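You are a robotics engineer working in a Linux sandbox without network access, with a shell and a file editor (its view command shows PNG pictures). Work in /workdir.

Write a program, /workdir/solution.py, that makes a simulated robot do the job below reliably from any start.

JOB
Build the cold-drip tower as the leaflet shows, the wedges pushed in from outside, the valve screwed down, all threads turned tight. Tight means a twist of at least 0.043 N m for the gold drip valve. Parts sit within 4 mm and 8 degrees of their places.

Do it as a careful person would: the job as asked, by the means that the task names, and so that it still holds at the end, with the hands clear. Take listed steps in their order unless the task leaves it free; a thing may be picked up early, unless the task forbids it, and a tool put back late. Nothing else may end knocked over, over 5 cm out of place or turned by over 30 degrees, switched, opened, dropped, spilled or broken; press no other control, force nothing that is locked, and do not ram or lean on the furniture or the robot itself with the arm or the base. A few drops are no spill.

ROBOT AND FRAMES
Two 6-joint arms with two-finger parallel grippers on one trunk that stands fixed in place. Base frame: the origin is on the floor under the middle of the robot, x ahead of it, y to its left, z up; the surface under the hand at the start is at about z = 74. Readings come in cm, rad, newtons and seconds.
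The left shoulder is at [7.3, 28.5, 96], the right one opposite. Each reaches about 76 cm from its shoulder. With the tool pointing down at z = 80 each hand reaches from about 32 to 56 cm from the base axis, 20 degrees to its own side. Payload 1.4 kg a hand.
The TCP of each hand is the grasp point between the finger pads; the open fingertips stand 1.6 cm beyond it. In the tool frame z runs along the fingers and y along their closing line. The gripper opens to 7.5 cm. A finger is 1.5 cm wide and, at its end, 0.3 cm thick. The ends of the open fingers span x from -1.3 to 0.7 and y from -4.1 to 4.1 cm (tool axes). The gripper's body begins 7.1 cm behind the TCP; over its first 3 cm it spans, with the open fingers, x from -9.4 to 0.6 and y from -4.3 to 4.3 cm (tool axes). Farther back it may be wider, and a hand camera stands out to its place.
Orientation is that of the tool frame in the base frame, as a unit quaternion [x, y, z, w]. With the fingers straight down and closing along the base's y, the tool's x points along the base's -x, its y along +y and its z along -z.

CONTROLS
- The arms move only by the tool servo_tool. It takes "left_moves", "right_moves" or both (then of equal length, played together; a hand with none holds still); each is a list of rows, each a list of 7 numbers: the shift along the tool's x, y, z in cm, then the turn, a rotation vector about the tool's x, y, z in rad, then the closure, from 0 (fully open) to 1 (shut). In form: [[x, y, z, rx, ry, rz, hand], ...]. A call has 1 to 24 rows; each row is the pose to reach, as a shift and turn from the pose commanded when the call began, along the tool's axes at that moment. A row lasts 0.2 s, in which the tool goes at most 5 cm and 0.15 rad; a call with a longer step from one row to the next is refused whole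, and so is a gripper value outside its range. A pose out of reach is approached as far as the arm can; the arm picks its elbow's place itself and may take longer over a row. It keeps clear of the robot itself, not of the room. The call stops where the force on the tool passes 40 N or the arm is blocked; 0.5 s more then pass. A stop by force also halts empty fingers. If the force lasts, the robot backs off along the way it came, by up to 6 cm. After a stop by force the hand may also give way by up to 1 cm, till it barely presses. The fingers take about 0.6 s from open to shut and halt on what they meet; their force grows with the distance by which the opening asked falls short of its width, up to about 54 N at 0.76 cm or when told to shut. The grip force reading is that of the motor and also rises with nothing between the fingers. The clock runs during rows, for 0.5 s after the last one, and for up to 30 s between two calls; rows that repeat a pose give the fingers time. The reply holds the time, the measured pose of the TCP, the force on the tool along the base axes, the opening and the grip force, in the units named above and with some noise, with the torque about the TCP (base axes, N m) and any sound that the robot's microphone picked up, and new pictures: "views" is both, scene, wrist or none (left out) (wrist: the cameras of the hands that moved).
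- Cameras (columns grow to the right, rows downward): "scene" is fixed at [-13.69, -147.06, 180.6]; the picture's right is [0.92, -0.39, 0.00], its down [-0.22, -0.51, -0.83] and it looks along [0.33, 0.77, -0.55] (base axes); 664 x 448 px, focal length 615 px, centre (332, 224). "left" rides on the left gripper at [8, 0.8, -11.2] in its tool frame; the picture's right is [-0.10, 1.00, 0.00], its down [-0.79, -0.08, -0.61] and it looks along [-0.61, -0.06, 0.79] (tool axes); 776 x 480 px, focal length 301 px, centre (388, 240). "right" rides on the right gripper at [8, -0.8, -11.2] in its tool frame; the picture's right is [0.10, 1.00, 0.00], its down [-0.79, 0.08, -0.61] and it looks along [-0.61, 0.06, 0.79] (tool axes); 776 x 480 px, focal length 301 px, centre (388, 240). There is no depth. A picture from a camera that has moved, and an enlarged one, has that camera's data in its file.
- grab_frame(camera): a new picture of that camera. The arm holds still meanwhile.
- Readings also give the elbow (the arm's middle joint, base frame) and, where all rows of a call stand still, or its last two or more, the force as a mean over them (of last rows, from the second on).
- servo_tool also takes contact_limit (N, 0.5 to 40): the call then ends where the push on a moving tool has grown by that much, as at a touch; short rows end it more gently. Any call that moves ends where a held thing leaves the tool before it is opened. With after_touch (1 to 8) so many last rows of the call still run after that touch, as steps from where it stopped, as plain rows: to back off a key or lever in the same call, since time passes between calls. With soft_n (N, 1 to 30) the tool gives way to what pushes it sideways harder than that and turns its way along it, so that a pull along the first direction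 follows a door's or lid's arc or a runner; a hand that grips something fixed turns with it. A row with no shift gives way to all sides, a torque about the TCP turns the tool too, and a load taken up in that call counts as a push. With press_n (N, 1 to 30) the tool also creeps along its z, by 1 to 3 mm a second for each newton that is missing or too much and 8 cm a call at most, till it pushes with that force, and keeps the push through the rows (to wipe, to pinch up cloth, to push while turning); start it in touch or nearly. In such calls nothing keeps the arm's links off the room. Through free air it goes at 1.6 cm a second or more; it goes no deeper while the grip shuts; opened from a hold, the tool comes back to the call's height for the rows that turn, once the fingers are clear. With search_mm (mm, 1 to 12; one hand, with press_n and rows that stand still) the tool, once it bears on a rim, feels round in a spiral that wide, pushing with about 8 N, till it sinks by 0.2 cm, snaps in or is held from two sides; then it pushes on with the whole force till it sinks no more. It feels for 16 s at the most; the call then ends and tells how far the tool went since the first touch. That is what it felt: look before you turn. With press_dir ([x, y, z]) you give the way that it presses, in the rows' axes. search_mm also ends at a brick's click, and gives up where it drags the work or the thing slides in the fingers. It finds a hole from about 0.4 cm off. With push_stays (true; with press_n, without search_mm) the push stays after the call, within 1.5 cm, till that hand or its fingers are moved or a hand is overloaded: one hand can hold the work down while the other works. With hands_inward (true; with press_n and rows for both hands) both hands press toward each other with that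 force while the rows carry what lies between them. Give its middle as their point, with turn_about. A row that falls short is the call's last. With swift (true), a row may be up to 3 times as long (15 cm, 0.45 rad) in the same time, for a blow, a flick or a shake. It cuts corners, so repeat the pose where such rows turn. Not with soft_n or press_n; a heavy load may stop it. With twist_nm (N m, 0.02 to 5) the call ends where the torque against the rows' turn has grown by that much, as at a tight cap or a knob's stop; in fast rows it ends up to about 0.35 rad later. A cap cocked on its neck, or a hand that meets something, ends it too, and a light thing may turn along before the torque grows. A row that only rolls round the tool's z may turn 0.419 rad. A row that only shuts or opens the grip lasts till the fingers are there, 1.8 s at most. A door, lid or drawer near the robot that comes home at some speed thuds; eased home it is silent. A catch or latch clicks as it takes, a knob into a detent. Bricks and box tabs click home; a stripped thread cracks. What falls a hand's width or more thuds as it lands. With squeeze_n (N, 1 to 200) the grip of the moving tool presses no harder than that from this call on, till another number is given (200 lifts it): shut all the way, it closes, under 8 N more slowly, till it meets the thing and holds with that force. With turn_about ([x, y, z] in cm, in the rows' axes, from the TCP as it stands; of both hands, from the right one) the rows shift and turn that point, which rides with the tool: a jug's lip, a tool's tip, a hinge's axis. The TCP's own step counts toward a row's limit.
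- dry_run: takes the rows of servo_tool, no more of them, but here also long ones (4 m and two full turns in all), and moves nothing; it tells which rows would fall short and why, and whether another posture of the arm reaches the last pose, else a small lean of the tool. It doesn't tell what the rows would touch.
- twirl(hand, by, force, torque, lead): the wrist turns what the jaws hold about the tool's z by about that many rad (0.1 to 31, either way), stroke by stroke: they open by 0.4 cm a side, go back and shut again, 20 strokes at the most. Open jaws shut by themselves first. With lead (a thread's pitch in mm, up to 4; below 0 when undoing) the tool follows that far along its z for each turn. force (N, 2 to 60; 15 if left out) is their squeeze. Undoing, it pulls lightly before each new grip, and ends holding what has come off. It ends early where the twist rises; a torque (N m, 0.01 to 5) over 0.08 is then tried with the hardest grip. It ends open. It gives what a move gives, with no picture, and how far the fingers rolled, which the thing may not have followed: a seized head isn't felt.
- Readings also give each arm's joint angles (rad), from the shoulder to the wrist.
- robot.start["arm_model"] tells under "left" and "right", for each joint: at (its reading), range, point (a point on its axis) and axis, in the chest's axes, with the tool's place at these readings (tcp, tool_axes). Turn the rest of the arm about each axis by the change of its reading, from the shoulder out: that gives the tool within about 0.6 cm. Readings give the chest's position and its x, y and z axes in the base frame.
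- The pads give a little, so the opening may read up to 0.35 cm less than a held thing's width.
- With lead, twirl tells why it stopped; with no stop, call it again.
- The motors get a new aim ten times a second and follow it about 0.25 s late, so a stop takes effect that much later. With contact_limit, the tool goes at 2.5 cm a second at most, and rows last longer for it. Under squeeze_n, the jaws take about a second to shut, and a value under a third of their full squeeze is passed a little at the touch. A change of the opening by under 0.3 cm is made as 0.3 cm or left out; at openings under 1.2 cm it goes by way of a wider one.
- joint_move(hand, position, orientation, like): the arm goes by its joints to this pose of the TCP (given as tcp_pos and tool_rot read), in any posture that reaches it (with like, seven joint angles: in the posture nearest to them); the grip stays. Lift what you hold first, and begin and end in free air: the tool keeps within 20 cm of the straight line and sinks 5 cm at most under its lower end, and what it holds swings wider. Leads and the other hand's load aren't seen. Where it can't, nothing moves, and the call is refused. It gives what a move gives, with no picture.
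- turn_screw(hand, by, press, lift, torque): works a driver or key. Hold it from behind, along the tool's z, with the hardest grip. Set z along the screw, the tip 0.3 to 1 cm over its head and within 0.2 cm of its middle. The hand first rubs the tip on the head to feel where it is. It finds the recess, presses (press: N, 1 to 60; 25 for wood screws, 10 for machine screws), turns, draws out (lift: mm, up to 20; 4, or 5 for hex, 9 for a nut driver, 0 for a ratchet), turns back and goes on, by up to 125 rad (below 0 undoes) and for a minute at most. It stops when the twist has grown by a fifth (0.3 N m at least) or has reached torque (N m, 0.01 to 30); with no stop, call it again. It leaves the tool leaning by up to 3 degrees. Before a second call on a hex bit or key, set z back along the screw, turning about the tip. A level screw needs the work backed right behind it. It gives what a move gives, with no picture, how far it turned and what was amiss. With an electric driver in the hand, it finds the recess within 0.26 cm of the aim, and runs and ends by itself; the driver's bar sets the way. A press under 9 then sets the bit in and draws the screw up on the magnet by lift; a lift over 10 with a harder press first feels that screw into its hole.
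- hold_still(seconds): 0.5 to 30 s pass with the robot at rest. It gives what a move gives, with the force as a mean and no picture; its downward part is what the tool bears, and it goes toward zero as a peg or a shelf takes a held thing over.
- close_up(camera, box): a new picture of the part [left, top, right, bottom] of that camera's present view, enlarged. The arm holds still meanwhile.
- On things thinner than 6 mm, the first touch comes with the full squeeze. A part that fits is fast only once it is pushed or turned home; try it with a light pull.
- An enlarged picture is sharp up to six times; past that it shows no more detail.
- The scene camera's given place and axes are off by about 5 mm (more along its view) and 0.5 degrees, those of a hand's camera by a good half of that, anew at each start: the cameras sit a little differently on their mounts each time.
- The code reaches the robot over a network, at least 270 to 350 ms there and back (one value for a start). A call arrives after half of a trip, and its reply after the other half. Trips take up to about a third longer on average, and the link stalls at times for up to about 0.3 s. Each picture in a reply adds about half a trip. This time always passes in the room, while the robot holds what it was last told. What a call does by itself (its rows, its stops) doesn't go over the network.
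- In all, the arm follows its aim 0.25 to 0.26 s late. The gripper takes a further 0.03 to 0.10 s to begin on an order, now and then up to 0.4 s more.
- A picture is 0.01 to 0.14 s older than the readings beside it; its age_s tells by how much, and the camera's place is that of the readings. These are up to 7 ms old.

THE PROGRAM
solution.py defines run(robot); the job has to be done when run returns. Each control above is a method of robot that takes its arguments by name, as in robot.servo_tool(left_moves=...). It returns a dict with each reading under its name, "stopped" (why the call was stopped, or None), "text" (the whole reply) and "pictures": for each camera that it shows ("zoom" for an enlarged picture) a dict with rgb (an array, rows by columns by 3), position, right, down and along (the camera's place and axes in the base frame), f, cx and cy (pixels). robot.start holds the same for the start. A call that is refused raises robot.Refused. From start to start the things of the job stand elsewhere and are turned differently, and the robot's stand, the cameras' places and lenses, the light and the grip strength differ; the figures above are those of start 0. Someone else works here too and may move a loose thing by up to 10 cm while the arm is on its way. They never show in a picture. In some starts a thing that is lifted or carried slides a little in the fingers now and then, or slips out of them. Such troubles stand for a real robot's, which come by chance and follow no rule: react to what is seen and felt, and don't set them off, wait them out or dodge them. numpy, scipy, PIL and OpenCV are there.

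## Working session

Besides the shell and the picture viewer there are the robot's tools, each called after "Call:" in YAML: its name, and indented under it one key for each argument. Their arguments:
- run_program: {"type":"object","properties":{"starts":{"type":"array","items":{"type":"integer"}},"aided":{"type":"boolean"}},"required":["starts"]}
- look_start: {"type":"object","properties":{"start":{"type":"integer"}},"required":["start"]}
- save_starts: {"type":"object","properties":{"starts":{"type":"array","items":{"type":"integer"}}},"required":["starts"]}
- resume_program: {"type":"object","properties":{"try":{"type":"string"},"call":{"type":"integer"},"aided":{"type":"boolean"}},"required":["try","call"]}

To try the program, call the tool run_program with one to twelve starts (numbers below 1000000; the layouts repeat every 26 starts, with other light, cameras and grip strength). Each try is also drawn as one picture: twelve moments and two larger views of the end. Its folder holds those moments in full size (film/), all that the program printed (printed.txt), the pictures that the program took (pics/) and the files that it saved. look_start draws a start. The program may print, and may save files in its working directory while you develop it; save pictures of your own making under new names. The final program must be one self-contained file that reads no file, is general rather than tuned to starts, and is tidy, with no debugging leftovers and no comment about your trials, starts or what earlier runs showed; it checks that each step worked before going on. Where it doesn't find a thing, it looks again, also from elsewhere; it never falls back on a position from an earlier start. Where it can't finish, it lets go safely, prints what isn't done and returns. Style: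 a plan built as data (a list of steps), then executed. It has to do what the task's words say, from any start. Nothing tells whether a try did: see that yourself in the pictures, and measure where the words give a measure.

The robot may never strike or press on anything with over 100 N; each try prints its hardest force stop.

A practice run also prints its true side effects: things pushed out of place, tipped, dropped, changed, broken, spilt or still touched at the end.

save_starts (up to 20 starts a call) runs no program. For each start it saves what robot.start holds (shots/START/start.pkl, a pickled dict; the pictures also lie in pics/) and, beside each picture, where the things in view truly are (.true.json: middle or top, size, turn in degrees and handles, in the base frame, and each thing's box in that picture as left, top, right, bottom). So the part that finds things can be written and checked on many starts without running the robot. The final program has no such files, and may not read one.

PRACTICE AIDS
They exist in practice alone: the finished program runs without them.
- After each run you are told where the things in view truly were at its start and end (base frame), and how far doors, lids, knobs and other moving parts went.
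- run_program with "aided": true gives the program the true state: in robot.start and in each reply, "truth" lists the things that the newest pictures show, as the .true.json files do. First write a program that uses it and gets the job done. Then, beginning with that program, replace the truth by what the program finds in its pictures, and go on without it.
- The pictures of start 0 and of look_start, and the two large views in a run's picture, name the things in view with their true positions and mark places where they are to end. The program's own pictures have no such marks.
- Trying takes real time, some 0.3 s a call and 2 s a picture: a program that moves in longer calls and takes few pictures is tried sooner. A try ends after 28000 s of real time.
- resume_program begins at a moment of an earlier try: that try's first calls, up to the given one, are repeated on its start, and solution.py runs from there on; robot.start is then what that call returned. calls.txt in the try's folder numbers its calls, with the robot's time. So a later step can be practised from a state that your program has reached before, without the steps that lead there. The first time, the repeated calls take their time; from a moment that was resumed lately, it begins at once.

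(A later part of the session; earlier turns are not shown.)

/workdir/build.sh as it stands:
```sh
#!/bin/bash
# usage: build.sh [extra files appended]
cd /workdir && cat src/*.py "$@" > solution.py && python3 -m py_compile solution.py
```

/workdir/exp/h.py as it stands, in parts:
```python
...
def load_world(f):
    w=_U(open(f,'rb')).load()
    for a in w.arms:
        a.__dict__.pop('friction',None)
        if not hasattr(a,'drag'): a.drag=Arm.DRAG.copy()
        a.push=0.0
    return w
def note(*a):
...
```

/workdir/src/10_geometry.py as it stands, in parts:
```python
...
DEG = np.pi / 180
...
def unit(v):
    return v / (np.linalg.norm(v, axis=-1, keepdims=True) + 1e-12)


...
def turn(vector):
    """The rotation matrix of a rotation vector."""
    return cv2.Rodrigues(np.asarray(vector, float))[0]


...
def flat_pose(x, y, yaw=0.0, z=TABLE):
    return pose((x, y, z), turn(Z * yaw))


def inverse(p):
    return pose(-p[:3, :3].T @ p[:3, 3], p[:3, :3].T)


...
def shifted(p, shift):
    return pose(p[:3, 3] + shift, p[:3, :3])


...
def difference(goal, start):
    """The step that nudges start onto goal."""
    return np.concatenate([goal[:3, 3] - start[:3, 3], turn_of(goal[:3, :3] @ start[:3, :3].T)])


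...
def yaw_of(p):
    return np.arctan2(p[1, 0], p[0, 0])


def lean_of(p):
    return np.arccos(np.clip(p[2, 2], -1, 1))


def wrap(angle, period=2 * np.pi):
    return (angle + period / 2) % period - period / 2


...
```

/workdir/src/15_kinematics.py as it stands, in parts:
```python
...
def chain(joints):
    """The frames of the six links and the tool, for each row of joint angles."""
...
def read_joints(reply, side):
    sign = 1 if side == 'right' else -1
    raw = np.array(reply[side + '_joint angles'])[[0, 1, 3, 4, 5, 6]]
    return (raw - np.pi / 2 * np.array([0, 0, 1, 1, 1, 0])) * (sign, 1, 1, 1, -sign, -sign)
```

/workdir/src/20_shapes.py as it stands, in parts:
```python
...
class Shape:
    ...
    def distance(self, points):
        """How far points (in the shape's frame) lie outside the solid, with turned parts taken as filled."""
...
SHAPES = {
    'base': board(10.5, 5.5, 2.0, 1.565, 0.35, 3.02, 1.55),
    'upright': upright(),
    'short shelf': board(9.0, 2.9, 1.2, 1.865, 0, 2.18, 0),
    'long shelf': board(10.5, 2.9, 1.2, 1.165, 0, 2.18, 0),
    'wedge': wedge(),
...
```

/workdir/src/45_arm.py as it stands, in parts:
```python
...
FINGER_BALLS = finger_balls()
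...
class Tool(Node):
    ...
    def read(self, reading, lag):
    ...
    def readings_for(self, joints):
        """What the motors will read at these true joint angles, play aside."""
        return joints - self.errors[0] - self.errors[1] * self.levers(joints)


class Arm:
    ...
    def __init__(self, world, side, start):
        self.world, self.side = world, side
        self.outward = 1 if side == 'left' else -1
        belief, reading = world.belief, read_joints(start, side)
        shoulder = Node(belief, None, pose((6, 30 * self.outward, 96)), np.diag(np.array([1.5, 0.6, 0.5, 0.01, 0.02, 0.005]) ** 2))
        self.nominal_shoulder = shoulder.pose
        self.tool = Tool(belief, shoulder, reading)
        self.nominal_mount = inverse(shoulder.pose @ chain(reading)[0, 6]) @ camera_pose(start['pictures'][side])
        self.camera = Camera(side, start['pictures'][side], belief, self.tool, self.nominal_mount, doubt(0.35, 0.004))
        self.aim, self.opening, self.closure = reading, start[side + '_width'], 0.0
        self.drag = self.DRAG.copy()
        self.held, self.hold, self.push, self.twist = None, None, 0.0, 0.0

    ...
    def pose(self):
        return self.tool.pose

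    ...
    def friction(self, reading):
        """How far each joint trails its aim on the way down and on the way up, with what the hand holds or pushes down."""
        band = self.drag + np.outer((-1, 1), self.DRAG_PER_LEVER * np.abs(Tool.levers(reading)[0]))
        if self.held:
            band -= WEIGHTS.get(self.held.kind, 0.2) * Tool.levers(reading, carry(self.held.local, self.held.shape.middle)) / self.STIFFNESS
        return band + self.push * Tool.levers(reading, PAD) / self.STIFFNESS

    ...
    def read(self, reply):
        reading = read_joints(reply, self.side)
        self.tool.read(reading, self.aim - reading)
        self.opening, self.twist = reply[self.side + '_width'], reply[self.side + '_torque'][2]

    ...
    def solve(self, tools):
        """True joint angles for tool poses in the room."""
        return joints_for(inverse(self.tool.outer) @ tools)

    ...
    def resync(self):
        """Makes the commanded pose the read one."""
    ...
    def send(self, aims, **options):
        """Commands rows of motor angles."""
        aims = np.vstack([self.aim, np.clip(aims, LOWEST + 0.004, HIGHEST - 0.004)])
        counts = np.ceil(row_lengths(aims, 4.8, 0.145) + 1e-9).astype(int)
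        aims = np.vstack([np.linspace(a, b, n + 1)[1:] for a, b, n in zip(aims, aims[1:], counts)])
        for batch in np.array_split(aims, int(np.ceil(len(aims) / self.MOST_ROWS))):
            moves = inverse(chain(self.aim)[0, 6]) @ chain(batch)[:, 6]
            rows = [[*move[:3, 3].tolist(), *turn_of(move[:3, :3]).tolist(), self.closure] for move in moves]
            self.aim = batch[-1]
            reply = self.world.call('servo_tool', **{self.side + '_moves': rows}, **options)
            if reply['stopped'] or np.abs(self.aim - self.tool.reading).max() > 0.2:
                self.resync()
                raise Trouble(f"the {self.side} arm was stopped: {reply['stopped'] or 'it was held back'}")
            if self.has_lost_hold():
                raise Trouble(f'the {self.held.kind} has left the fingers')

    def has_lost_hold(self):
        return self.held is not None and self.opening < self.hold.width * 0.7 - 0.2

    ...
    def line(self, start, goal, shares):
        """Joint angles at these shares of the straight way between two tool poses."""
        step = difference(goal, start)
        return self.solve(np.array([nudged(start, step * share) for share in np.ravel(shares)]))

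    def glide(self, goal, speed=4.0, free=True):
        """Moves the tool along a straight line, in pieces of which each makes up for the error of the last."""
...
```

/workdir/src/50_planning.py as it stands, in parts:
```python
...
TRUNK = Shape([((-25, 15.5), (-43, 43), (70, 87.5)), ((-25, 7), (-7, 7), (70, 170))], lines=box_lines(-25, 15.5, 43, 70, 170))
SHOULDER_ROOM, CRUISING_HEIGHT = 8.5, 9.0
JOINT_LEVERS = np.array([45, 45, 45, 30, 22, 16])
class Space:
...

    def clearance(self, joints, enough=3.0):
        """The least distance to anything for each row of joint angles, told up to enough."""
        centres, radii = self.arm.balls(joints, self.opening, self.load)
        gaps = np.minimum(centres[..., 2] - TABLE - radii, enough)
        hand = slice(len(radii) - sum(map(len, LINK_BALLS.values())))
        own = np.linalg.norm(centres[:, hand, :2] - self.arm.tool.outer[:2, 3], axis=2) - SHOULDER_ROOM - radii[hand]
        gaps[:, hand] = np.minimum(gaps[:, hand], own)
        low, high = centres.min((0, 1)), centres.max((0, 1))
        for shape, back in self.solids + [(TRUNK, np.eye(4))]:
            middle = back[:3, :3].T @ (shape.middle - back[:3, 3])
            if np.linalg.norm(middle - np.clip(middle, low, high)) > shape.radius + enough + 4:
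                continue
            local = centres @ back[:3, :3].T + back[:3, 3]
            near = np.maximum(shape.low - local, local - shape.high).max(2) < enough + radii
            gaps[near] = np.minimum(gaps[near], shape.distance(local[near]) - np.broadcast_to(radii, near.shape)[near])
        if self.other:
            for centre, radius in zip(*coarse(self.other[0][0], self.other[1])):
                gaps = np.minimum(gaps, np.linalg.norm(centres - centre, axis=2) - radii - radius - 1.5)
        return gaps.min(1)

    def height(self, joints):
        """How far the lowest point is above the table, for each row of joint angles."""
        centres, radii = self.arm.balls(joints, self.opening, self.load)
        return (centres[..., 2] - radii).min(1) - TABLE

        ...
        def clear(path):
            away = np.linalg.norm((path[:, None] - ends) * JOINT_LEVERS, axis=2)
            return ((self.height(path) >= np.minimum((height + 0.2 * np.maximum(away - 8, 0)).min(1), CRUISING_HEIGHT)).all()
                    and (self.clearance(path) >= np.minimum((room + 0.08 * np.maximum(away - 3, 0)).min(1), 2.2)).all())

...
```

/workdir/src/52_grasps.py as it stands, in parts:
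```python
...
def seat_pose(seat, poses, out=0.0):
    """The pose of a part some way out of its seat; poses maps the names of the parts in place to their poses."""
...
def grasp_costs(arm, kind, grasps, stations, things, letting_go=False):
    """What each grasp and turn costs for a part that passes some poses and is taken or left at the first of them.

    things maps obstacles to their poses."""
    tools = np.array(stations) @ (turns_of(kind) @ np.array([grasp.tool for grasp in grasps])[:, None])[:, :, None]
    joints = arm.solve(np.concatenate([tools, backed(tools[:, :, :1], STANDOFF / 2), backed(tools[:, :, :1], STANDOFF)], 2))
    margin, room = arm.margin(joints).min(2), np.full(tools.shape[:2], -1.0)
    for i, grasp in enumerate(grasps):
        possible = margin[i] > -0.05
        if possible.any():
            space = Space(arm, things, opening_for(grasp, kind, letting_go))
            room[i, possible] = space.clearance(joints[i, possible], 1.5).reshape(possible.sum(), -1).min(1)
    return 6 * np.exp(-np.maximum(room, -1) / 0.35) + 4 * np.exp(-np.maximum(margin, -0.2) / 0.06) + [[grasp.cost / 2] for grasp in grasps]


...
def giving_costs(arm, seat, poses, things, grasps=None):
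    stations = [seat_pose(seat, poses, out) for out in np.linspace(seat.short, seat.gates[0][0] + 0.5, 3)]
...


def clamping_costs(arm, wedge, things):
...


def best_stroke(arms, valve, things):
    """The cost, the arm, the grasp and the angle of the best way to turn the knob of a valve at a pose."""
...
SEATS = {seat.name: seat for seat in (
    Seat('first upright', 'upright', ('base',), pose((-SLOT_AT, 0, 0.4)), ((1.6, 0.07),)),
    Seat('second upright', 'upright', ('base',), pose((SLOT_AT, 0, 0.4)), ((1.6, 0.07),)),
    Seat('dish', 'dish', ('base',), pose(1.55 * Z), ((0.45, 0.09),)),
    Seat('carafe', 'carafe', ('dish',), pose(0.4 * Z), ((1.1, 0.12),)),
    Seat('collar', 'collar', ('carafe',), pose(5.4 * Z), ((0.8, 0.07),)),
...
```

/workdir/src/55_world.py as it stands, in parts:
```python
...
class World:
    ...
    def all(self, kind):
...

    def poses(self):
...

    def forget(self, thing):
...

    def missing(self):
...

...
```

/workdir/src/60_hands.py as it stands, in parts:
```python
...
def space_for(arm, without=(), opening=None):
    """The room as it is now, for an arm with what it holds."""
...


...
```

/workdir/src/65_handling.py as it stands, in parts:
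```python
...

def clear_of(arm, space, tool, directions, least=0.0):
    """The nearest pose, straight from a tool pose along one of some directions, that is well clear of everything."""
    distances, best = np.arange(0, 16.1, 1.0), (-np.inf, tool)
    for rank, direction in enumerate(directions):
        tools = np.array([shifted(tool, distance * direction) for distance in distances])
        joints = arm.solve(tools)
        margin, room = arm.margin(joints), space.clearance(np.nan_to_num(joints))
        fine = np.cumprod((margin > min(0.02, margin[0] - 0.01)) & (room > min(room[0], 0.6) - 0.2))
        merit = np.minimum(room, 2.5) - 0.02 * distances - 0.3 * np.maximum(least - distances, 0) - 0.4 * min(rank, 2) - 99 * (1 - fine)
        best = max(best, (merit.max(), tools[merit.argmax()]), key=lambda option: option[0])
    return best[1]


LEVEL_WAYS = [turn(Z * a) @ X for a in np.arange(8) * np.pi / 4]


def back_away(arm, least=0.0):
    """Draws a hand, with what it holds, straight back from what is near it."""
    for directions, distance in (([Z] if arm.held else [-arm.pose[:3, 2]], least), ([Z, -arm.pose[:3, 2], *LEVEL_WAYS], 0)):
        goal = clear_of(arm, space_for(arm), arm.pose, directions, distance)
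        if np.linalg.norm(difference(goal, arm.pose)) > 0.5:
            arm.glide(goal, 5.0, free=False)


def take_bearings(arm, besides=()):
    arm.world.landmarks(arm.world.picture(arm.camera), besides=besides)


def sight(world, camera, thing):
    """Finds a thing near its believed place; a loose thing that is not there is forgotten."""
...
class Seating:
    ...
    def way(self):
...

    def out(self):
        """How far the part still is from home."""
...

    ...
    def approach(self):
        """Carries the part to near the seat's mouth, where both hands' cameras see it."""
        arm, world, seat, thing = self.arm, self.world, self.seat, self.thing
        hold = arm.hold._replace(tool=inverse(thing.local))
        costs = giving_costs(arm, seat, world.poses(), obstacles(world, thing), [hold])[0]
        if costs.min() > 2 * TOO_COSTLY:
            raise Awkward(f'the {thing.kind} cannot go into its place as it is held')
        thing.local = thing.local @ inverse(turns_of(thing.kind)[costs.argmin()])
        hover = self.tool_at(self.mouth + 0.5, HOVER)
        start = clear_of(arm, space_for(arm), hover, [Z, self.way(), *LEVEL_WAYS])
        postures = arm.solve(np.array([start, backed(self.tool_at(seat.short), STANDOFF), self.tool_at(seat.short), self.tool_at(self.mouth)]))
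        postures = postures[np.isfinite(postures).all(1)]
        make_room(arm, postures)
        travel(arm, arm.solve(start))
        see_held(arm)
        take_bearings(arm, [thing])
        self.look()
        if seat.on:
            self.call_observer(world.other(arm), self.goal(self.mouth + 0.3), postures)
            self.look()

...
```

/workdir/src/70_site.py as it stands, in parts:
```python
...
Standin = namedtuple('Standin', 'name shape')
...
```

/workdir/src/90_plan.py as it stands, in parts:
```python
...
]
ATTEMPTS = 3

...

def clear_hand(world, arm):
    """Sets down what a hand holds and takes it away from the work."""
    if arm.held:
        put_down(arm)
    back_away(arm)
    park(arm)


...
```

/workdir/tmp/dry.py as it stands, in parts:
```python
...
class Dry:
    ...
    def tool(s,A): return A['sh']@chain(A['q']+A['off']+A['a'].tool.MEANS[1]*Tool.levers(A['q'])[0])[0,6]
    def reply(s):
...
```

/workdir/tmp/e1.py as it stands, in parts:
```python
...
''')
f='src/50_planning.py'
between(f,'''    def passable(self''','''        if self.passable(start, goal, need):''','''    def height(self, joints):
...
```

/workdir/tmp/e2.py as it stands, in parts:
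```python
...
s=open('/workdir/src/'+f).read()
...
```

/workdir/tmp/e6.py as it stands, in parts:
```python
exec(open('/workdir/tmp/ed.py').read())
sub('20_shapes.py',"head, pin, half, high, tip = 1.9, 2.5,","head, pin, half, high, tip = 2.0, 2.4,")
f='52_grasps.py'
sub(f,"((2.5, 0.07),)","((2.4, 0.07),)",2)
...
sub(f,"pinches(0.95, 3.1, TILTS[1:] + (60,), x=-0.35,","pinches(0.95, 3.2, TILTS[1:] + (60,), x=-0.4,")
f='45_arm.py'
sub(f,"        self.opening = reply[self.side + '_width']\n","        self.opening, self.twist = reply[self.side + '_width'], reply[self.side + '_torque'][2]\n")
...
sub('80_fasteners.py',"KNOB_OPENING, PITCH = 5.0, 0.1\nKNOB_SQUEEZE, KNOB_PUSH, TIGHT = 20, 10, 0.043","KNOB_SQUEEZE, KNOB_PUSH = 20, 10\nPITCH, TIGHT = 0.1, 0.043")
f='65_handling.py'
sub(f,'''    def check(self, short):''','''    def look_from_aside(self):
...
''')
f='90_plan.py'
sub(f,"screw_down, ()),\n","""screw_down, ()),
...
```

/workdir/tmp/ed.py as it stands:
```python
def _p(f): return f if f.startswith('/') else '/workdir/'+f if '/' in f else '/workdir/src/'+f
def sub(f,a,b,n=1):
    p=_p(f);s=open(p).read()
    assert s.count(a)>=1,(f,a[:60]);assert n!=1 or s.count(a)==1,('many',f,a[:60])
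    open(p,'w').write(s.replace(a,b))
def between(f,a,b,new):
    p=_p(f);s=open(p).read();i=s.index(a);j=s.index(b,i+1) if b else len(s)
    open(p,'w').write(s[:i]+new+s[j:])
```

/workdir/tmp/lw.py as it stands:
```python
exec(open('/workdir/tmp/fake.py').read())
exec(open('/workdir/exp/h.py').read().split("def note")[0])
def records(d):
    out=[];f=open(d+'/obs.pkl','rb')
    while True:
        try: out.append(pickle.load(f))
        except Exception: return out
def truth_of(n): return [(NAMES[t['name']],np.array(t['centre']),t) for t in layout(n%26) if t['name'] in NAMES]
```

```bash
cd /workdir && cat > tmp/e7.py <<'EOF'
exec(open('/workdir/tmp/ed.py').read())
sub('50_planning.py',"SHOULDER_ROOM, CRUISING_HEIGHT = 8.5, 9.0","SHOULDER_ROOM, TRUNK_GUARD, CRUISING_HEIGHT = 8.5, 1.2, 9.0")
sub('50_planning.py',"""        gaps[:, hand] = np.minimum(gaps[:, hand], own)
""","""        gaps[:, hand] = np.minimum(gaps[:, hand], np.minimum(own, self.from_guard(joints, centres[:, hand]) - radii[hand]))
""")
sub('50_planning.py',"""    def height(self, joints):
""","""    def from_guard(self, joints, points):
        \"\"\"How far rows of points of the hand are from the zone about the trunk that the robot, going by its readings, keeps out of.\"\"\"
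        arm, result, near = self.arm, np.full(points.shape[:2], np.inf), (points[..., 0] < 25) & (points[..., 2] < 97)
        rows = near.any(1)
        if rows.any():
            joints = np.reshape(joints, (-1, 6))[rows]
            as_read = arm.nominal_shoulder @ chain(arm.tool.readings_for(joints))[:, 6] @ np.linalg.inv(arm.tool.outer @ chain(joints)[:, 6])
            points = points[rows] @ as_read[:, :3, :3].swapaxes(1, 2) + as_read[:, None, :3, 3]
            result[near] = TRUNK.distance(points[near[rows]]) - TRUNK_GUARD
        return result

    def height(self, joints):
""")
EOF
python3 tmp/e7.py; ./build.sh exp/h.py
cat > tmp/h5.py <<'EOF'
exec(open('/workdir/tmp/lw.py').read())
# excess lag statistics
for run in sys.argv[1:]:
    d=glob.glob('/workdir/runs/*'+run)[0];w=load_world(sorted(glob.glob(d+'/w_*'))[0]);E=[];prev=None
    for r in records(d):
        if r[0]=='call' and r[2]=='servo_tool':
            for i,a in enumerate(w.arms):
                q=read_joints(r[4],a.side);lag=r[5][i]-q;b=a.friction(q);ex=lag-np.clip(lag,*b)
                if prev is not None and np.abs(prev[5][i]-r[5][i]).max()>0: E.append((r[1],i,*ex*1000))
            prev=r
    E=np.array(E);m=np.abs(E[:,2:]).max(1);print(run,np.percentile(m,[50,80,90,95,98]).round());print([(int(e[0]),int(e[1]),int(np.abs(e[2:]).argmax()),int(x)) for e,x in zip(E,m) if x>19])
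EOF
python3 tmp/h5.py 029_start1 029_start2 027_start0
```

```text
029_start1 [  7.  12.  17. 109. 116.]
[(118, 0, 3, 27), (375, 1, 2, 20), (578, 1, 2, 21), (636, 1, 1, 333), (638, 0, 2, 23), (649, 1, 3, 32), (651, 1, 3, 19), (653, 1, 3, 91), (655, 1, 3, 108), (657, 1, 3, 109), (659, 1, 3, 112), (661, 0, 2, 30), (662, 1, 3, 97), (663, 1, 3, 107), (664, 1, 3, 89), (665, 1, 3, 113), (668, 1, 3, 116), (670, 1, 3, 120), (672, 1, 3, 115), (674, 1, 3, 113), (676, 1, 3, 119), (678, 1, 3, 115), (680, 1, 3, 115), (682, 1, 3, 113), (687, 1, 3, 106), (688, 1, 2, 141), (689, 1, 2, 118)]
029_start2 [ 7. 11. 15. 19. 30.]
[(63, 0, 1, 24), (64, 0, 1, 33), (66, 0, 1, 25), (71, 0, 3, 31), (73, 0, 3, 42), (75, 0, 3, 35), (77, 0, 3, 29), (223, 0, 2, 24), (353, 0, 2, 26), (461, 1, 3, 22), (494, 1, 2, 29), (646, 1, 2, 38), (657, 0, 3, 19), (681, 1, 3, 31)]
027_start0 [ 6. 20. 29. 33. 36.]
[(1375, 1, 3, 31), (1379, 1, 3, 26), (1387, 1, 3, 19), (1407, 1, 3, 36), (1414, 1, 3, 31), (1420, 1, 4, 25), (1423, 1, 3, 26), (1431, 1, 3, 28), (1435, 1, 3, 22), (1439, 1, 3, 25), (1443, 1, 3, 25), (1447, 1, 3, 23), (1451, 1, 3, 24), (1455, 1, 3, 27), (1463, 1, 3, 33), (1470, 1, 3, 26), (1480, 1, 3, 34), (1488, 1, 3, 24), (1492, 1, 3, 33), (1496, 1, 3, 23), (1500, 1, 3, 19), (1504, 1, 3, 20), (1507, 1, 3, 33), (1511, 1, 3, 26), (1519, 1, 3, 35), (1523, 1, 3, 24), (1531, 1, 3, 28), (1535, 1, 3, 28), (1543, 1, 3, 36), (1547, 1, 3, 30), (1551, 1, 3, 27), (1555, 1, 3, 34), (1559, 1, 3, 36), (1563, 1, 3, 22), (1567, 1, 3, 19), (1575, 1, 3, 39), (1579, 1, 3, 27), (1587, 1, 3, 31), (1591, 1, 3, 33), (1599, 1, 3, 27), (1603, 1, 3, 27), (1615, 1, 3, 20), (1619, 1, 3, 19), (1631, 1, 3, 36), (1635, 1, 3, 24), (1643, 1, 3, 27), (1647, 1, 3, 29), (1655, 1, 3, 28), (1659, 1, 3, 26), (1663, 1, 3, 26), (1667, 1, 3, 27), (1687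, 1, 3, 29), (1699, 1, 3, 32), (1703, 1, 3, 33), (1712, 1, 3, 45), (1725, 1, 3, 27), (1731, 1, 3, 33), (1737, 1, 3, 40), (1743, 1, 3, 29), (1749, 1, 3, 28), (1767, 1, 3, 27), (1785, 1, 3, 24), (1791, 1, 3, 34), (1803, 1, 3, 32), (1809, 1, 3, 26), (1812, 1, 3, 29), (1818, 1, 3, 28), (1824, 1, 3, 30), (1830, 1, 3, 28), (1836, 1, 3, 26), (1848, 1, 3, 28), (1857, 1, 3, 19), (1863, 1, 3, 19), (1869, 1, 3, 23), (1872, 1, 3, 81), (1878, 1, 3, 110), (1887, 1, 3, 22), (1890, 1, 3, 31), (1896, 1, 3, 25), (1902, 1, 3, 31), (1908, 1, 3, 31), (1914, 1, 3, 31), (1920, 1, 3, 30), (1932, 1, 3, 24), (1938, 1, 3, 33), (1944, 1, 3, 28)]
```

```bash
cd /workdir && cat > tmp/e8.py <<'EOF'
exec(open('/workdir/tmp/ed.py').read())
sub('45_arm.py',"""            if reply['stopped'] or np.abs(self.aim - self.tool.reading).max() > 0.2:
                self.resync()
                raise""","""            lag = self.aim - self.tool.reading
            strain = np.abs(lag - np.clip(lag, *self.friction(self.tool.reading))).max()
            if reply['stopped'] or strain > 0.055:
                self.resync()
            if reply['stopped'] or strain > 0.18:
                raise""")
EOF
python3 tmp/e8.py; ./build.sh exp/h.py
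cat > tmp/h6.py <<'EOF'
exec(open('/workdir/tmp/lw.py').read())
from multiprocessing import Pool
w=load_world('/workdir/runs/029_start1/w_0099_look-over-the-table_105.5.pkl');w.placed={}
def parts(site):
    base,=w.all('base');poses,things={'base':site},{Standin('base',base.shape):site};out=[]
    for name,seat in SEATS.items():
        c=np.array([giving_costs(a,seat,poses,things).min() for a in w.arms]);out.append(c.min())
        poses[name]=seat_pose(seat,poses)
        if 'wedge' in name: out.append(np.min([clamping_costs(a,poses[name],things) for a in w.arms]))
        if name=='lid': th=things
        things={**things,Standin(name,SHAPES[seat.kind]):poses[name]}
    out.append(best_stroke(w.arms,poses['valve'],th)[0]);return np.array(out)
def f(s): return parts(flat_pose(s[0],s[1],s[2]*DEG))
if __name__=='__main__':
    X_,Y_,W_=range(26,48,3),range(15,-26,-5),(0,30,60,75,90,105,120,150)
    S=list(itertools.product(X_,Y_,W_))
    with Pool(2) as p: R=np.array(p.map(f,S)).reshape(len(X_),len(Y_),len(W_),-1)
    np.save('/workdir/tmp/map.npy',R);T=np.minimum(R,20).sum(-1)
    np.set_printoptions(suppress=True,linewidth=200,precision=1)
    print('rows x',list(X_),'cols y',list(Y_))
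    for k in (0,2,4,6): print(W_[k]);print(T[:,:,k].round().astype(int))
    i=np.unravel_index(T.argmin(),T.shape);print(i,R[i])
EOF
time python3 tmp/h6.py
```

```text
rows x [26, 29, 32, 35, 38, 41, 44, 47] cols y [15, 10, 5, 0, -5, -10, -15, -20, -25]
0
[[14 13 32 32 31 12 12 33 55]
 [12 12 26 22 19 11 11 24 35]
 [12 13 16 15 12 11 11 14 33]
 [12 14 18 18 12 11 11 12 50]
 [13 16 22 24 14 12 12 31 34]
 [16 20 22 22 20 13 16 31 31]
 [32 14 16 16 15 14 32 32 33]
 [33 33 37 41 35 33 33 33 53]]
60
[[15 13 13 12 13 13 32 23 59]
 [16 14 14 11 11 12 11 12 34]
 [15 13 12 12 11 11 11 11 13]
 [15 15 12 12 11 11 11 11 12]
 [15 33 13 12 12 11 11 11 12]
 [16 34 14 13 13 13 12 12 12]
 [18 34 33 13 13 13 13 13 13]
 [34 35 34 33 14 15 15 14 14]]
90
[[15 13 12 12 12 11 17 39 40]
 [17 13 13 12 12 11 13 15 16]
 [17 14 13 13 12 12 13 14 14]
 [19 15 14 14 13 12 13 14 14]
 [23 17 15 15 14 13 14 15 15]
 [34 21 16 15 15 15 17 18 18]
 [35 34 16 15 15 17 24 36 25]
 [38 35 22 16 16 24 37 55 60]]
120
[[16 15 13 12 12 11 13 14 39]
 [13 12 12 12 12 12 12 12 19]
 [12 12 12 12 12 13 12 12 12]
 [13 12 12 12 13 16 12 12 12]
 [13 13 12 12 13 18 13 12 12]
 [13 14 13 13 32 23 14 13 12]
 [15 14 13 17 33 34 15 15 14]
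 [15 15 17 33 35 34 17 16 15]]
(np.int64(1), np.int64(4), np.int64(1)) [0.2 0.2 1.4 0.4 0.3 1.2 0.4 0.5 1.5 0.1 0.5 0.3 0.5 0.3 0.1 0.5 0.2 2.3]
real	3m21.981s
user	6m37.920s
sys	0m0.831s
```

```bash
cd /workdir && cat > tmp/e9.py <<'EOF'
exec(open('/workdir/tmp/ed.py').read())
# wary clearance
sub('50_planning.py','''    def clearance(self, joints, enough=3.0):
        """The least distance to anything for each row of joint angles, told up to enough."""
''','''    def clearance(self, joints, enough=3.0, wary=False):
        """The least distance to anything for each row of joint angles, told up to enough.

        A wary count makes less of the distances of what is not steered by sight: all but the fingertips and the load."""
''')
sub('50_planning.py','''radii - radius - 1.5)
        return gaps.min(1)
''','''radii - radius - 1.5)
        return (gaps * np.where(wary & (radii > 0.45), 0.6, 1.0)).min(1)
''')
sub('52_grasps.py',"space.clearance(joints[i, possible], 1.5)","space.clearance(joints[i, possible], 2.5, wary=True)")
sub('52_grasps.py',"""    return 6 * np.exp(-np.maximum(room, -1) / 0.35) + 4 * np.exp(-np.maximum(margin, -0.2) / 0.06) + [[grasp.cost / 2] for grasp in grasps]
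""","""    costs = 6 * np.exp(-np.maximum(room, -1) / 0.35) + 4 * np.exp(-np.maximum(margin, -0.2) / 0.06) + [[grasp.cost / 2] for grasp in grasps]
    for snag in arm.snags:
        unlike = (tools[:, :, 0] - snag)[..., :3, :] * (2, 2, 2, 0.15)
        costs += 3 * np.exp(-(unlike ** 2).sum((2, 3)))
    return costs
""")
sub('45_arm.py',"        self.drag = self.DRAG.copy()\n","        self.drag, self.snags = self.DRAG.copy(), []\n")
sub('exp/h.py',"        a.push=0.0\n","        a.push=0.0;a.snags=[]\n")
between('90_plan.py',"ATTEMPTS = 3","def clear_hand",'''ATTEMPTS = 5


def recover(world):
    """Brings the hands into a state from which a step can begin anew, and notes the poses at which it went wrong."""
    for arm in world.arms:
        arm.snags.append(arm.pose)
        if arm.has_lost_hold():
            world.forget(arm.held)
            arm.held = None
        back_away(arm, least=0 if arm.held else 8)


def carry_out(world, step):
    """Tries a step until it has worked; tells whether it has."""
    for arm in world.arms:
        arm.snags.clear()
    for attempt in range(ATTEMPTS):
        try:
            if attempt:
                recover(world)
            step.action(world, *step.arguments)
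            return True
        except Trouble as trouble:
            print(f'{step.name}: {trouble}')
    return False


''')
between('65_handling.py',"def clear_of(","def take_bearings",'''def clear_of(arm, space, tool, directions, least=0.0):
    """The nearest pose that is well clear of everything, by the roomiest straight way from a tool pose along one of some directions."""
    distances, best = np.arange(0, 16.1, 1.0), (-np.inf, tool)
    for rank, direction in enumerate(directions):
        tools = np.array([shifted(tool, distance * direction) for distance in distances])
        joints = arm.solve(tools)
        margin, room = arm.margin(joints), space.clearance(np.nan_to_num(joints))
        fine = np.cumprod((margin > min(0.02, margin[0] - 0.01)) & (room > min(room[0], 0.6) - 0.2))
        risk = np.cumsum(0.5 * np.exp(-np.maximum(room, 0) / 0.45) * (distances > 0))
        merit = np.minimum(room, 2.5) - risk - 0.02 * distances - 0.3 * np.maximum(least - distances, 0) - 0.25 * min(rank, 2)
        merit -= 99 * (1 - fine) + 2 * (room < 1)
        best = max(best, (merit.max(), tools[merit.argmax()]), key=lambda option: option[0])
    return best[1]


def level_ways(tool):
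    """Level directions, square and oblique to the fingers' closing line."""
    return [turn(Z * angle) @ unit(tool[:3, 1] * (1, 1, 0)) for angle in np.arange(8) * np.pi / 4]


def back_away(arm, least=0.0):
    """Draws a hand, with what it holds, straight back from what is near it."""
    for directions, distance in (([Z] if arm.held else [-arm.pose[:3, 2]], least), ([Z, -arm.pose[:3, 2], *level_ways(arm.pose)], 0)):
        goal = clear_of(arm, space_for(arm), arm.pose, directions, distance)
        if np.linalg.norm(difference(goal, arm.pose)) > 0.5:
            arm.glide(goal, 5.0, free=False)


''')
sub('65_handling.py',"[Z, self.way(), *LEVEL_WAYS]","[Z, self.way(), *level_ways(hover)]")
EOF
python3 tmp/e9.py; cat tmp/ed.py; grep -n "LEVEL_WAYS" src/*.py; python3 - <<'EOF'
exec(open('/workdir/tmp/lw.py').read())
print(np.unique(FINGER_BALLS[:,2:].round(2),axis=0))
EOF
sed -n 60,240p src/55_world.py
```

```text
def _p(f): return f if f.startswith('/') else '/workdir/'+f if '/' in f else '/workdir/src/'+f
def sub(f,a,b,n=1):
    p=_p(f);s=open(p).read()
    assert s.count(a)>=1,(f,a[:60]);assert n!=1 or s.count(a)==1,('many',f,a[:60])
    open(p,'w').write(s.replace(a,b))
def between(f,a,b,new):
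    p=_p(f);s=open(p).read();i=s.index(a);j=s.index(b,i+1) if b else len(s)
    open(p,'w').write(s[:i]+new+s[j:])
[[-5.9   1.15]
 [-5.9   1.5 ]
 [-3.9   0.96]
 [-2.7   0.71]
 [-1.7   0.5 ]
 [-0.8   0.22]
 [ 0.    0.01]
 [ 0.7  -0.18]
 [ 1.38 -0.18]]
        self.last_seen[thing.kind] = thing.middle

    def missing(self):
        return [kind for kind in KINDS if len(self.all(kind)) < KINDS[kind].count]

    def view(self, camera, picture):
        """A view with the robot's own parts marked as standing in the way."""
        for arm in self.arms:
            if arm.camera is camera:
                arm.read_picture(picture)
        view = View(picture, camera.pose)
        view.source = camera
        for arm in self.arms:
            if arm.camera is camera:
                pieces = [[*FINGER_BACK[:2], *FINGER_PAD[:3], (-2.6, 0, -1.125)],
                          [*FINGER_BACK[1:], (0.65, 0, -7), (-9.9, 0, -5.1), (-9.9, 2.3, -7), (-2.6, 0, -1.125)]]
                for half in [half for piece in pieces for half in np.split(both_fingers(piece, arm.opening), 2)]:
                    view.cover(carry(arm.pose, half), view.mask)
                view.cover(carry(arm.pose, list(itertools.product((-9.6, 0.9), (-5.2, 5.2), (-5.9, -14)))), view.mask)
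                view.mask = cv2.dilate(view.mask, np.ones((5 + 2 * int(view.focal / 300),) * 2, np.uint8))
            else:
                centres, radii = arm.balls(arm.joints)
                view.balls = np.vstack([view.balls, np.column_stack([centres[0], np.maximum(radii, 0.3) + 0.1])])
        return view

    def picture(self, camera, points=None, most=4.0):
        """A new view, enlarged on these points."""
        whole = View(camera.lens, camera.pose)
        pixels = np.clip(whole.project(points)[0] if points is not None else [(0, 0), whole.size], 0, whole.size)
        share = np.clip(((pixels.max(0) - pixels.min(0) + 16) / whole.size).max(), 1 / most, 1)
        if share > 0.85:
            return self.view(camera, self.call('grab_frame', camera=camera.name)['pictures'][camera.name])
        corner = np.clip((pixels.max(0) + pixels.min(0) - share * whole.size) / 2, 0, (1 - share) * whole.size)
        return self.close_up(camera, [*corner, *(corner + share * whole.size)])

    def close_up(self, camera, part):
        return self.view(camera, self.call('close_up', camera=camera.name, box=[int(value) for value in part])['pictures']['zoom'])

    def fit(self, view, shape, where, covariance, ignored=None):
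        """Fits a shape whose pose, as the view's camera sees it, has this covariance."""
        view.camera = view.source.pose
        view.solids = [(thing.shape, thing.pose) for thing in self.things if thing is not ignored]
        ray = unit(carry(where, shape.middle) - view.camera[:3, 3])
        slopes = np.array([np.hstack([np.eye(3), -skew(offset)]) for offset in shape.corners @ where[:3, :3].T])
        slopes = (np.eye(3) - np.outer(ray, ray)) @ slopes
        reach = 2.2 * np.sqrt(np.trace(slopes @ covariance @ slopes.swapaxes(1, 2), axis1=1, axis2=2).mean())
        prior = np.linalg.inv(covariance + 1e-8 * np.eye(6))
        if reach < 0.7:
            return fit_pose(view, shape, where, prior, reach / 2), prior
        span = 0 if shape.round and lean_of(where) < 0.5 else min(int(np.sqrt(covariance[5, 5]) * shape.radius * 4), 6)
        return search(view, shape, where, prior, min(reach, 8.0), np.arange(-span, span + 1) * 0.45 / shape.radius), prior

    def observe(self, view, thing, leeway=1.0):
        """Corrects the belief by a thing's edges.  Tells whether it was seen, or None if it is out of sight."""
        where = thing.pose
        slope = thing.slope(where[:3, 3]) - view.source.slope(where[:3, 3])
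        expected = slope @ self.belief.covariance @ slope.T
        moved = leeway ** 2 * doubt(0.12, 0.012, pivot=thing.middle - where[:3, 3])
        fit, prior = self.fit(view, thing.shape, where, expected + moved, thing)
        if fit.length < (2 if fit.share > 0.1 else 6):
            return None
        if fit.support < (0.4 if thing.shape.clear else 0.5):
            return False
        pull = (fit.information + prior) @ difference(fit.pose, where)
        tight = expected @ np.linalg.inv(np.eye(6) + fit.information @ expected)
        if pull @ (np.linalg.inv(fit.information + prior) - tight) @ pull > 20:
            thing.loosen(moved)
            if isinstance(thing.parent, Thing):
                thing.parent.loosen(leeway ** 2 * doubt(0.12, 1e-3, rise=1e-3, yaw=0.012))
        self.belief.update(slope, fit.information, pull)
        return True

    def follow(self, view, thing, leeways=(1, 3, 7)):
        """Observes a thing that may have moved, with more and more leeway."""
        return next((seen for seen in (self.observe(view, thing, leeway) for leeway in leeways) if seen is not False), False)

    def landmarks(self, view, most=8, besides=()):
        """Corrects the belief by the solid things that show best in a view."""
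        def shown(thing):
            pixels, depth = view.project(carry(thing.pose, thing.shape.points[::8]))
            return view.shows(pixels).sum() / depth.mean() * (3 if thing.kind == 'base' else 1)

        plain = [thing for thing in self.things if not thing.shape.clear and thing.kind != 'leaflet' and thing not in besides]
        return sum(bool(self.observe(view, thing)) for thing in sorted(filter(shown, plain), key=shown, reverse=True)[:most])

    def find_fingers(self, arm):
        """Calibrates a hand camera's mount by the outline of the fingers."""
        lines = [pair for line in (FINGER_BACK[:3], FINGER_PAD) for pair in zip(line, line[1:])] + [(FINGER_BACK[0], FINGER_PAD[0])]
        shape = Shape([box(-1, 1, 1, -1, 1)], lines=both_fingers(lines, arm.opening), clear=True)
        view = self.picture(arm.camera, carry(arm.pose, list(itertools.product((0.65,), (-6, 6), (2.5, -4)))))
        view.mask[:], view.balls, where = 0, view.balls[:0], arm.pose
        prior = np.linalg.inv(arm.tool.doubt_from(arm.camera, where[:3, 3]))
        fit = search(view, shape, where, prior, 1.2)
        if fit.support > 0.6:
            slope = arm.tool.slope(where[:3, 3]) - arm.camera.slope(where[:3, 3])
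            self.belief.update(slope, fit.information, (fit.information + prior) @ difference(fit.pose, where))
        return fit.support > 0.6

    def explained(self, view):
        """A mask of what the robot and the known things cover in a view."""
        taken = view.mask.copy()
        for thing in self.things:
            for piece in thing.shape.pieces:
                view.cover(carry(thing.pose, piece), taken)
        pixels, depths = view.project(view.balls[:, :3])
        for pixel, depth, radius in zip(pixels, depths, view.balls[:, 3]):
            if depth > 2 * radius:
                cv2.circle(taken, np.clip(pixel, -2e4, 2e4).astype(int).tolist(), int(radius * view.focal / depth), 1, -1)
        return cv2.dilate(taken, np.ones((3, 3), np.uint8))

    def try_kind(self, view, kind, where, shift):
        """Fits a kind of thing near a resting pose; tells the fit and how much speaks for it, 0 if it is not there."""
        shape, slope = SHAPES[kind], view.source.slope(where[:3, 3])
        covariance = np.diag(np.diag(slope @ self.belief.covariance @ slope.T) * (0, 0, 1, 1, 1, 0))
        fit = self.fit(view, shape, where, covariance + resting_doubt(kind, where, shift, shift / shape.radius))[0]
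        inside, around = likeness(view, kind, fit.pose, np.zeros((1, 3)), self.explained(view))
        plausible = inside[0] > (0.2 if shape.clear else 0.38) and around[0] > (0.75 if kind == 'wedge' else 0.45)
        plausible = (plausible or shape.radius > 7 and fit.support > 0.72) and fit.share > 0.45
        if KINDS[kind].stuff == 'white':
            middle = sampled(view, 'white', carry(fit.pose, WHITE_MIDDLES[kind] * Z), view.mask, 0)
            plausible = plausible and (middle > 0.5) == (kind == 'spreader')
        plausible = plausible and fit.support > LEAST_SUPPORT.get(kind, 0.55) and self.vacant(kind, fit.pose)
        return fit, (fit.support - 0.4) * fit.length * plausible

    def guesses(self, view, kind):
        if kind == 'upright':
            return [resting(kind, *carry(rack.pose, side * RACK_PITCH / 2 * X)[:2], yaw_of(rack.pose))
                    for rack in self.all('rack') for side in (-1, 1)]
        return sightings(view, kind, self.explained(view))

    def scan(self, view, kinds):
        """Looks for missing things in a view and confirms each by a close picture."""
        for kind in [kind for kind in kinds if kind in self.missing()]:
            shape = SHAPES[kind]
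            view.camera, view.solids = view.source.pose, []
            for guess in self.guesses(view, kind):
                if kind in self.missing() and self.vacant(kind, guess):
                    fit = self.try_kind(view, kind, guess, 0.5)[0]
                    if fit.support > LEAST_SUPPORT.get(kind, 0.55) - 0.15 and fit.share > 0.25:
                        around = carry(fit.pose, shape.corners + 1.5 * np.sign(shape.corners - shape.middle))
                        self.confirm(self.picture(view.source, around, 6.0), kind, fit.pose)

    def vacant(self, kind, where):
        """Whether no known thing fills the place."""
        inner = carry(where, SHAPES[kind].hull)
        return all((thing.shape.distance(carry(inverse(thing.pose), inner)) < -0.3).mean() < 0.15 and
                   np.linalg.norm(thing.middle - carry(where, SHAPES[kind].middle)) > (0.5 if 'rest' in (kind, thing.kind) else 2.5)
                   for thing in self.things)

    def confirm(self, view, kind, where):
        """Takes a sighting in, as the kind of thing that fits the view best."""
        pixel = view.project(carry(where, SHAPES[kind].middle))[0]
        fits = {}
        for rival in next((group for group in LOOK_ALIKE if kind in group), [kind]):
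            spot = view.on_level(pixel, carry(resting(rival, 0, 0, 0), SHAPES[rival].middle)[2])
            fits[rival] = self.try_kind(view, rival, resting(rival, *spot[:2], yaw_of(where)), 0.3 if rival == kind else 0.6)
        kind = max(fits, key=lambda name: fits[name][1])
        fit, merit = fits[kind]
        if merit > 0 and kind in self.missing():
            usual = resting(kind, *carry(fit.pose, SHAPES[kind].middle)[:2], yaw_of(fit.pose))
            thing = Thing(self.belief, kind, usual, resting_doubt(kind, usual, 4.0))
            slope = thing.slope(usual[:3, 3]) - view.source.slope(usual[:3, 3])
            self.belief.update(slope, fit.information, fit.information @ difference(fit.pose, usual))
            self.things.append(thing)

    def search_with(self, camera):
        """Scans all that a camera sees: the whole picture, then, for small things, its parts."""
        whole = self.picture(camera)
        self.landmarks(whole)
        self.scan(whole, KINDS)
        for corner in itertools.product((0, 0.32, 0.64), repeat=2):
            small = [kind for kind in self.missing() if SHAPES[kind].radius < 7]
            pixels = (corner + np.mgrid[0:0.36:6j, 0:0.36:6j].reshape(2, -1).T) * (whole.size - 1)
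            spots = whole.on_level(pixels, TABLE)[:, :2]
            useful = ((spots > TABLE_LOW) & (spots < TABLE_HIGH)).all(1) & whole.shows(pixels, 0)
            if small and useful.mean() > 0.2:
                self.scan(self.close_up(camera, [*pixels[0], *pixels[-1]]), small)
```

```bash
cd /workdir && ./build.sh exp/h.py; grep -n "'rest'\|'stand'\|'rack'" src/*.py | cut -c1-210; cat > tmp/h7.py <<'EOF'
exec(open('/workdir/tmp/lw.py').read())
F=sorted(glob.glob('/workdir/tmp/W/*.pkl'))+glob.glob('/workdir/runs/029*/w_*look*')
for f in F:
    w=load_world(f);o=[f[-8:] if 'W/' in f else f[14:25],w.missing()]
    for k in ('short shelf','long shelf'):
        for s in w.all(k):
            R=sorted(w.all('rest'),key=lambda r:np.linalg.norm(r.middle-s.middle))
            e=difference(R[0].pose,s.pose) if R else np.zeros(6);rel=inverse(s.pose)@R[0].pose if R else np.eye(4)
            o.append('%s z%.1f lean%.0f rel %s %.0f'%(k[:5],s.pose[2,3]-74,lean_of(s.pose)/DEG,rel[:3,3].round(1),wrap(yaw_of(rel),np.pi)/DEG))
    print(*o)
EOF
python3 tmp/h7.py; grep -n "def resting" -A32 src/*.py | cut -d- -f3- | cut -c1-170
```

```text
src/20_shapes.py:206:    'rack': Shape([box(-7.5, 7.5, 4.0, 0, 1.95)], lines=box_lines(-7.5, 7.5, 4.0, 0, 1.95)),
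src/20_shapes.py:207:    'rest': shelf_rest(),
src/20_shapes.py:209:    'stand': Shape([box(-2.8, 2.8, 2.8, 0, 0.9), box(-1.29, 1.29, 1.29, 0.9, 8.15)], rings=[(0.4, 8.15)],
src/35_finding.py:9:    'short shelf': Kind(1, 'wood', 2), 'rack': Kind(1, 'warm', 2), 'upright': Kind(2, 'wood', 2),
src/35_finding.py:10:    'stand': Kind(1, 'warm', 4), 'blue glass': Kind(1, 'blue', 0), 'dish': Kind(1, 'gold', 0), 'lid': Kind(1, 'wood', 0),
src/35_finding.py:11:    'rest': Kind(1, 'warm', 2), 'valve': Kind(1, 'warm', 1), 'wedge': Kind(2, 'warm', 1), 'collar': Kind(1, 'white', 0),
src/35_finding.py:19:LEAST_SUPPORT = {'base': 0.65, 'long shelf': 0.68, 'short shelf': 0.68, 'rack': 0.6, 'blue glass': 0.42, 'brewing glass': 0.42, 'carafe': 0.42,
src/35_finding.py:100:    step = {'rest': 0.6, 'valve': 0.4}.get(kind, np.clip(width / 7, 0.35, 1.0) if turns else 0.4)
src/35_finding.py:108:    spots = spots[(filled > (0.12 if kind == 'rest' else 0.3)) & (around > (0.45 if width < 3 else 0.2))
src/55_world.py:187:                    for rack in self.all('rack') for side in (-1, 1)]
src/55_world.py:206:                   np.linalg.norm(thing.middle - carry(where, SHAPES[kind].middle)) > (0.5 if 'rest' in (kind, thing.kind) else 2.5)
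src/60_hands.py:75:    world.scan(world.picture(world.scene), ['leaflet', 'rack', 'upright'])
/W/0.pkl ['rest'] short z1.2 lean1 rel [0. 0. 0.] 0 long  z1.1 lean0 rel [0. 0. 0.] 0
/W/1.pkl [] short z0.9 lean7 rel [-6.3 -4.9 -1.9] 69 long  z0.0 lean0 rel [  2.1 -16.7  -0. ] -9
W/11.pkl [] short z1.0 lean10 rel [ 5.  -7.1 -2.5] -64 long  z1.2 lean0 rel [-0.   4.6 -1.2] -90
W/12.pkl [] short z1.0 lean10 rel [ 2.7 -6.8 -2.3] 76 long  z1.1 lean1 rel [-0.   4.5 -1.2] 90
W/14.pkl [] short z1.2 lean0 rel [-0.6 -7.9 -1.2] -81 long  z1.1 lean1 rel [-0.   4.5 -1.2] 90
W/19.pkl [] short z0.1 lean0 rel [ 16.7 -19.    0. ] 56 long  z1.1 lean6 rel [-5.5  1.4 -1.7] 80
/W/2.pkl [] short z-0.0 lean0 rel [19.8 -9.5  0. ] -88 long  z0.6 lean4 rel [-11.4  -6.3  -1.4] -69
/W/3.pkl [] short z1.2 lean0 rel [ 5.  -5.7 -1.3] -47 long  z0.7 lean3 rel [-6.4  6.2 -0.9] -87
/W/6.pkl [] short z0.6 lean4 rel [-11.9  -9.4  -1.4] -80 long  z-0.0 lean0 rel [18.   3.2  0.1] -64
/W/8.pkl [] short z1.1 lean1 rel [ 1.1 -6.3 -1. ] 78 long  z1.1 lean0 rel [-1.8  6.  -1.1] -80
/W/9.pkl ['rest', 'wedge'] short z1.1 lean1 rel [0. 0. 0.] 0 long  z1.1 lean0 rel [0. 0. 0.] 0
029_start2/ [] short z-0.0 lean1 rel [19.7 -9.5 -0. ] -88 long  z0.5 lean3 rel [-11.2  -6.3  -1.2] -69
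029_start1/ [] short z1.0 lean7 rel [-6.3 -4.9 -1.9] 69 long  z0.0 lean0 rel [  2.1 -16.7  -0. ] -9
src/35_finding.py:23:def resting(kind, x, y, yaw):
    """The pose of a thing that lies in its usual way with its middle over a spot."""
    lean, height = {'valve': (84 * DEG, 0.48), 'leaflet': (0.55, 0), 'upright': (0, 0.4),
                    'short shelf': (0, 0.7), 'long shelf': (0, 0.7)}.get(kind, (0, 0))
    rotation = turn(Z * yaw) @ turn(Y * lean)
    return pose((*((x, y) - (rotation @ SHAPES[kind].middle)[:2]), TABLE + height), rotation)


src/35_finding.py:31:def resting_doubt(kind, where, shift=1.0, yaw=0.2):
    """How far a thing that rests on the table may be from its usual pose."""
    rise, lean = {'valve': (0.04, 0.07), 'leaflet': (1.5, 0.05), 'upright': (0.03, 0.006), 'short shelf': (0.6, 0.1),
                  'long shelf': (0.6, 0.1)}.get(kind, (0.01, 0.002))
    pivot = where[:3, :3] @ (KNOB * Z if kind == 'valve' else SHAPES[kind].middle * (1, 1, 0))
    return doubt(shift, lean, rise, yaw if KINDS[kind].turns else 1e-3, pivot)


def ramp(values, low, high):
    return np.clip((values - low) / (high - low), 0, 1)


def stuffs(view):
    """For each kind of stuff, how much each pixel of the halved picture looks like it, judged against the table."""
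    if 'stuffs' not in view.levels:
        red, green, blue = cv2.split(2 * np.log(view.level(2)))
        light, warmth = (red + green + blue) / 3, red - blue
        bare = (np.abs(warmth) < 0.22) & (view.mask[::2, ::2] == 0)
        bare &= light > np.percentile(np.append(light[bare], 0), 70) - 0.5
        for width in (0.1, 0.06, 0.04):
            sums = cv2.resize(np.dstack([light, warmth, 0 * light + 1]) * (bare[..., None] + np.float32(1e-4)), None, fx=0.125,
                              fy=0.125, interpolation=cv2.INTER_AREA)
            sums = cv2.resize(cv2.GaussianBlur(sums, (0, 0), width * sums.shape[1]), light.shape[::-1])
            lighter, warmer = light - sums[..., 0] / sums[..., 2], warmth - sums[..., 1] / sums[..., 2]
            bare &= (np.abs(lighter) < 2.5 * width) & (np.abs(warmer) < 0.04 + width / 2)
        warm, cold = ramp(warmer, 0.05, 0.2), ramp(-warmer, 0.06, 0.2)
        plain = 1 - np.maximum(ramp(warmer, 0.12, 0.25), cold)
        view.levels['stuffs'] = {
            'table': plain * (1 - warm) * ramp(lighter, -0.45, -0.25) * ramp(lighter, 0.25, 0.12), 'warm': warm, 'blue': cold,
            'wood': np.maximum(warm, ramp(-lighter, 0.15, 0.4) * ramp(warmer, -0.03, 0.05)) * ramp(lighter, 0.05, -0.1),
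            'gold': np.maximum(ramp(warmer, 0.3, 0.7), ramp(lighter, 0.1, 0.25)), 'white': plain * ramp(lighter, 0.03, 0.12),
            'steel': plain * ramp(np.abs(lighter), 0.08, 0.25), 'paper': 0 * cold + 1,
            'glass': plain * ramp(-lighter, 0.02, 0.08) * ramp(lighter, -0.7, -0.4)}

src/45_arm.py:125:    def resting_aim(self):
        """An aim at which the joints stay where they are."""
        band = self.friction(self.tool.reading)
        return self.tool.reading + np.clip(self.aim - self.tool.reading, *(0.65 * band + 0.35 * band.mean(0)))

    def read(self, reply):
        reading = read_joints(reply, self.side)
        self.tool.read(reading, self.aim - reading)
        self.opening, self.twist = reply[self.side + '_width'], reply[self.side + '_torque'][2]

    def read_picture(self, picture):
        """The camera's place in a picture tells the present readings."""
        reading = joints_for(inverse(self.nominal_shoulder) @ camera_pose(picture) @ inverse(self.nominal_mount))
        self.tool.read(reading, self.aim - reading)

    def solve(self, tools):
        """True joint angles for tool poses in the room."""
        return joints_for(inverse(self.tool.outer) @ tools)

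    def margin(self, joints):
        """How far rows of joint angles stay from the joints' limits and from a stretched elbow."""
        readings = self.tool.readings_for(np.nan_to_num(joints).reshape(-1, 6)).reshape(joints.shape)
        margin = np.minimum(np.minimum(readings - LOWEST, HIGHEST - readings).min(-1), (joints[..., 2] + 1.1) / 2)
        return np.nan_to_num(margin, nan=-1.0)

    def balls(self, joints, opening=None, load=None):
        """Centres, for each row of joint angles, and radii of balls that cover the load, the hand and the links."""
        frames = self.tool.outer @ chain(joints)
        hand = np.vstack([both_fingers(FINGER_BALLS, self.opening if opening is None else opening), PALM_BALLS])
        if load is not None:
            hand = np.vstack([np.pad(load, ((0, 0), (0, 1))), hand])
        groups = {6: hand, **LINK_BALLS}
        centres = [group[:, :3] @ frames[:, i, :3, :3].swapaxes(1, 2) + frames[:, i, None, :3, 3] for i, group in groups.items()]
```

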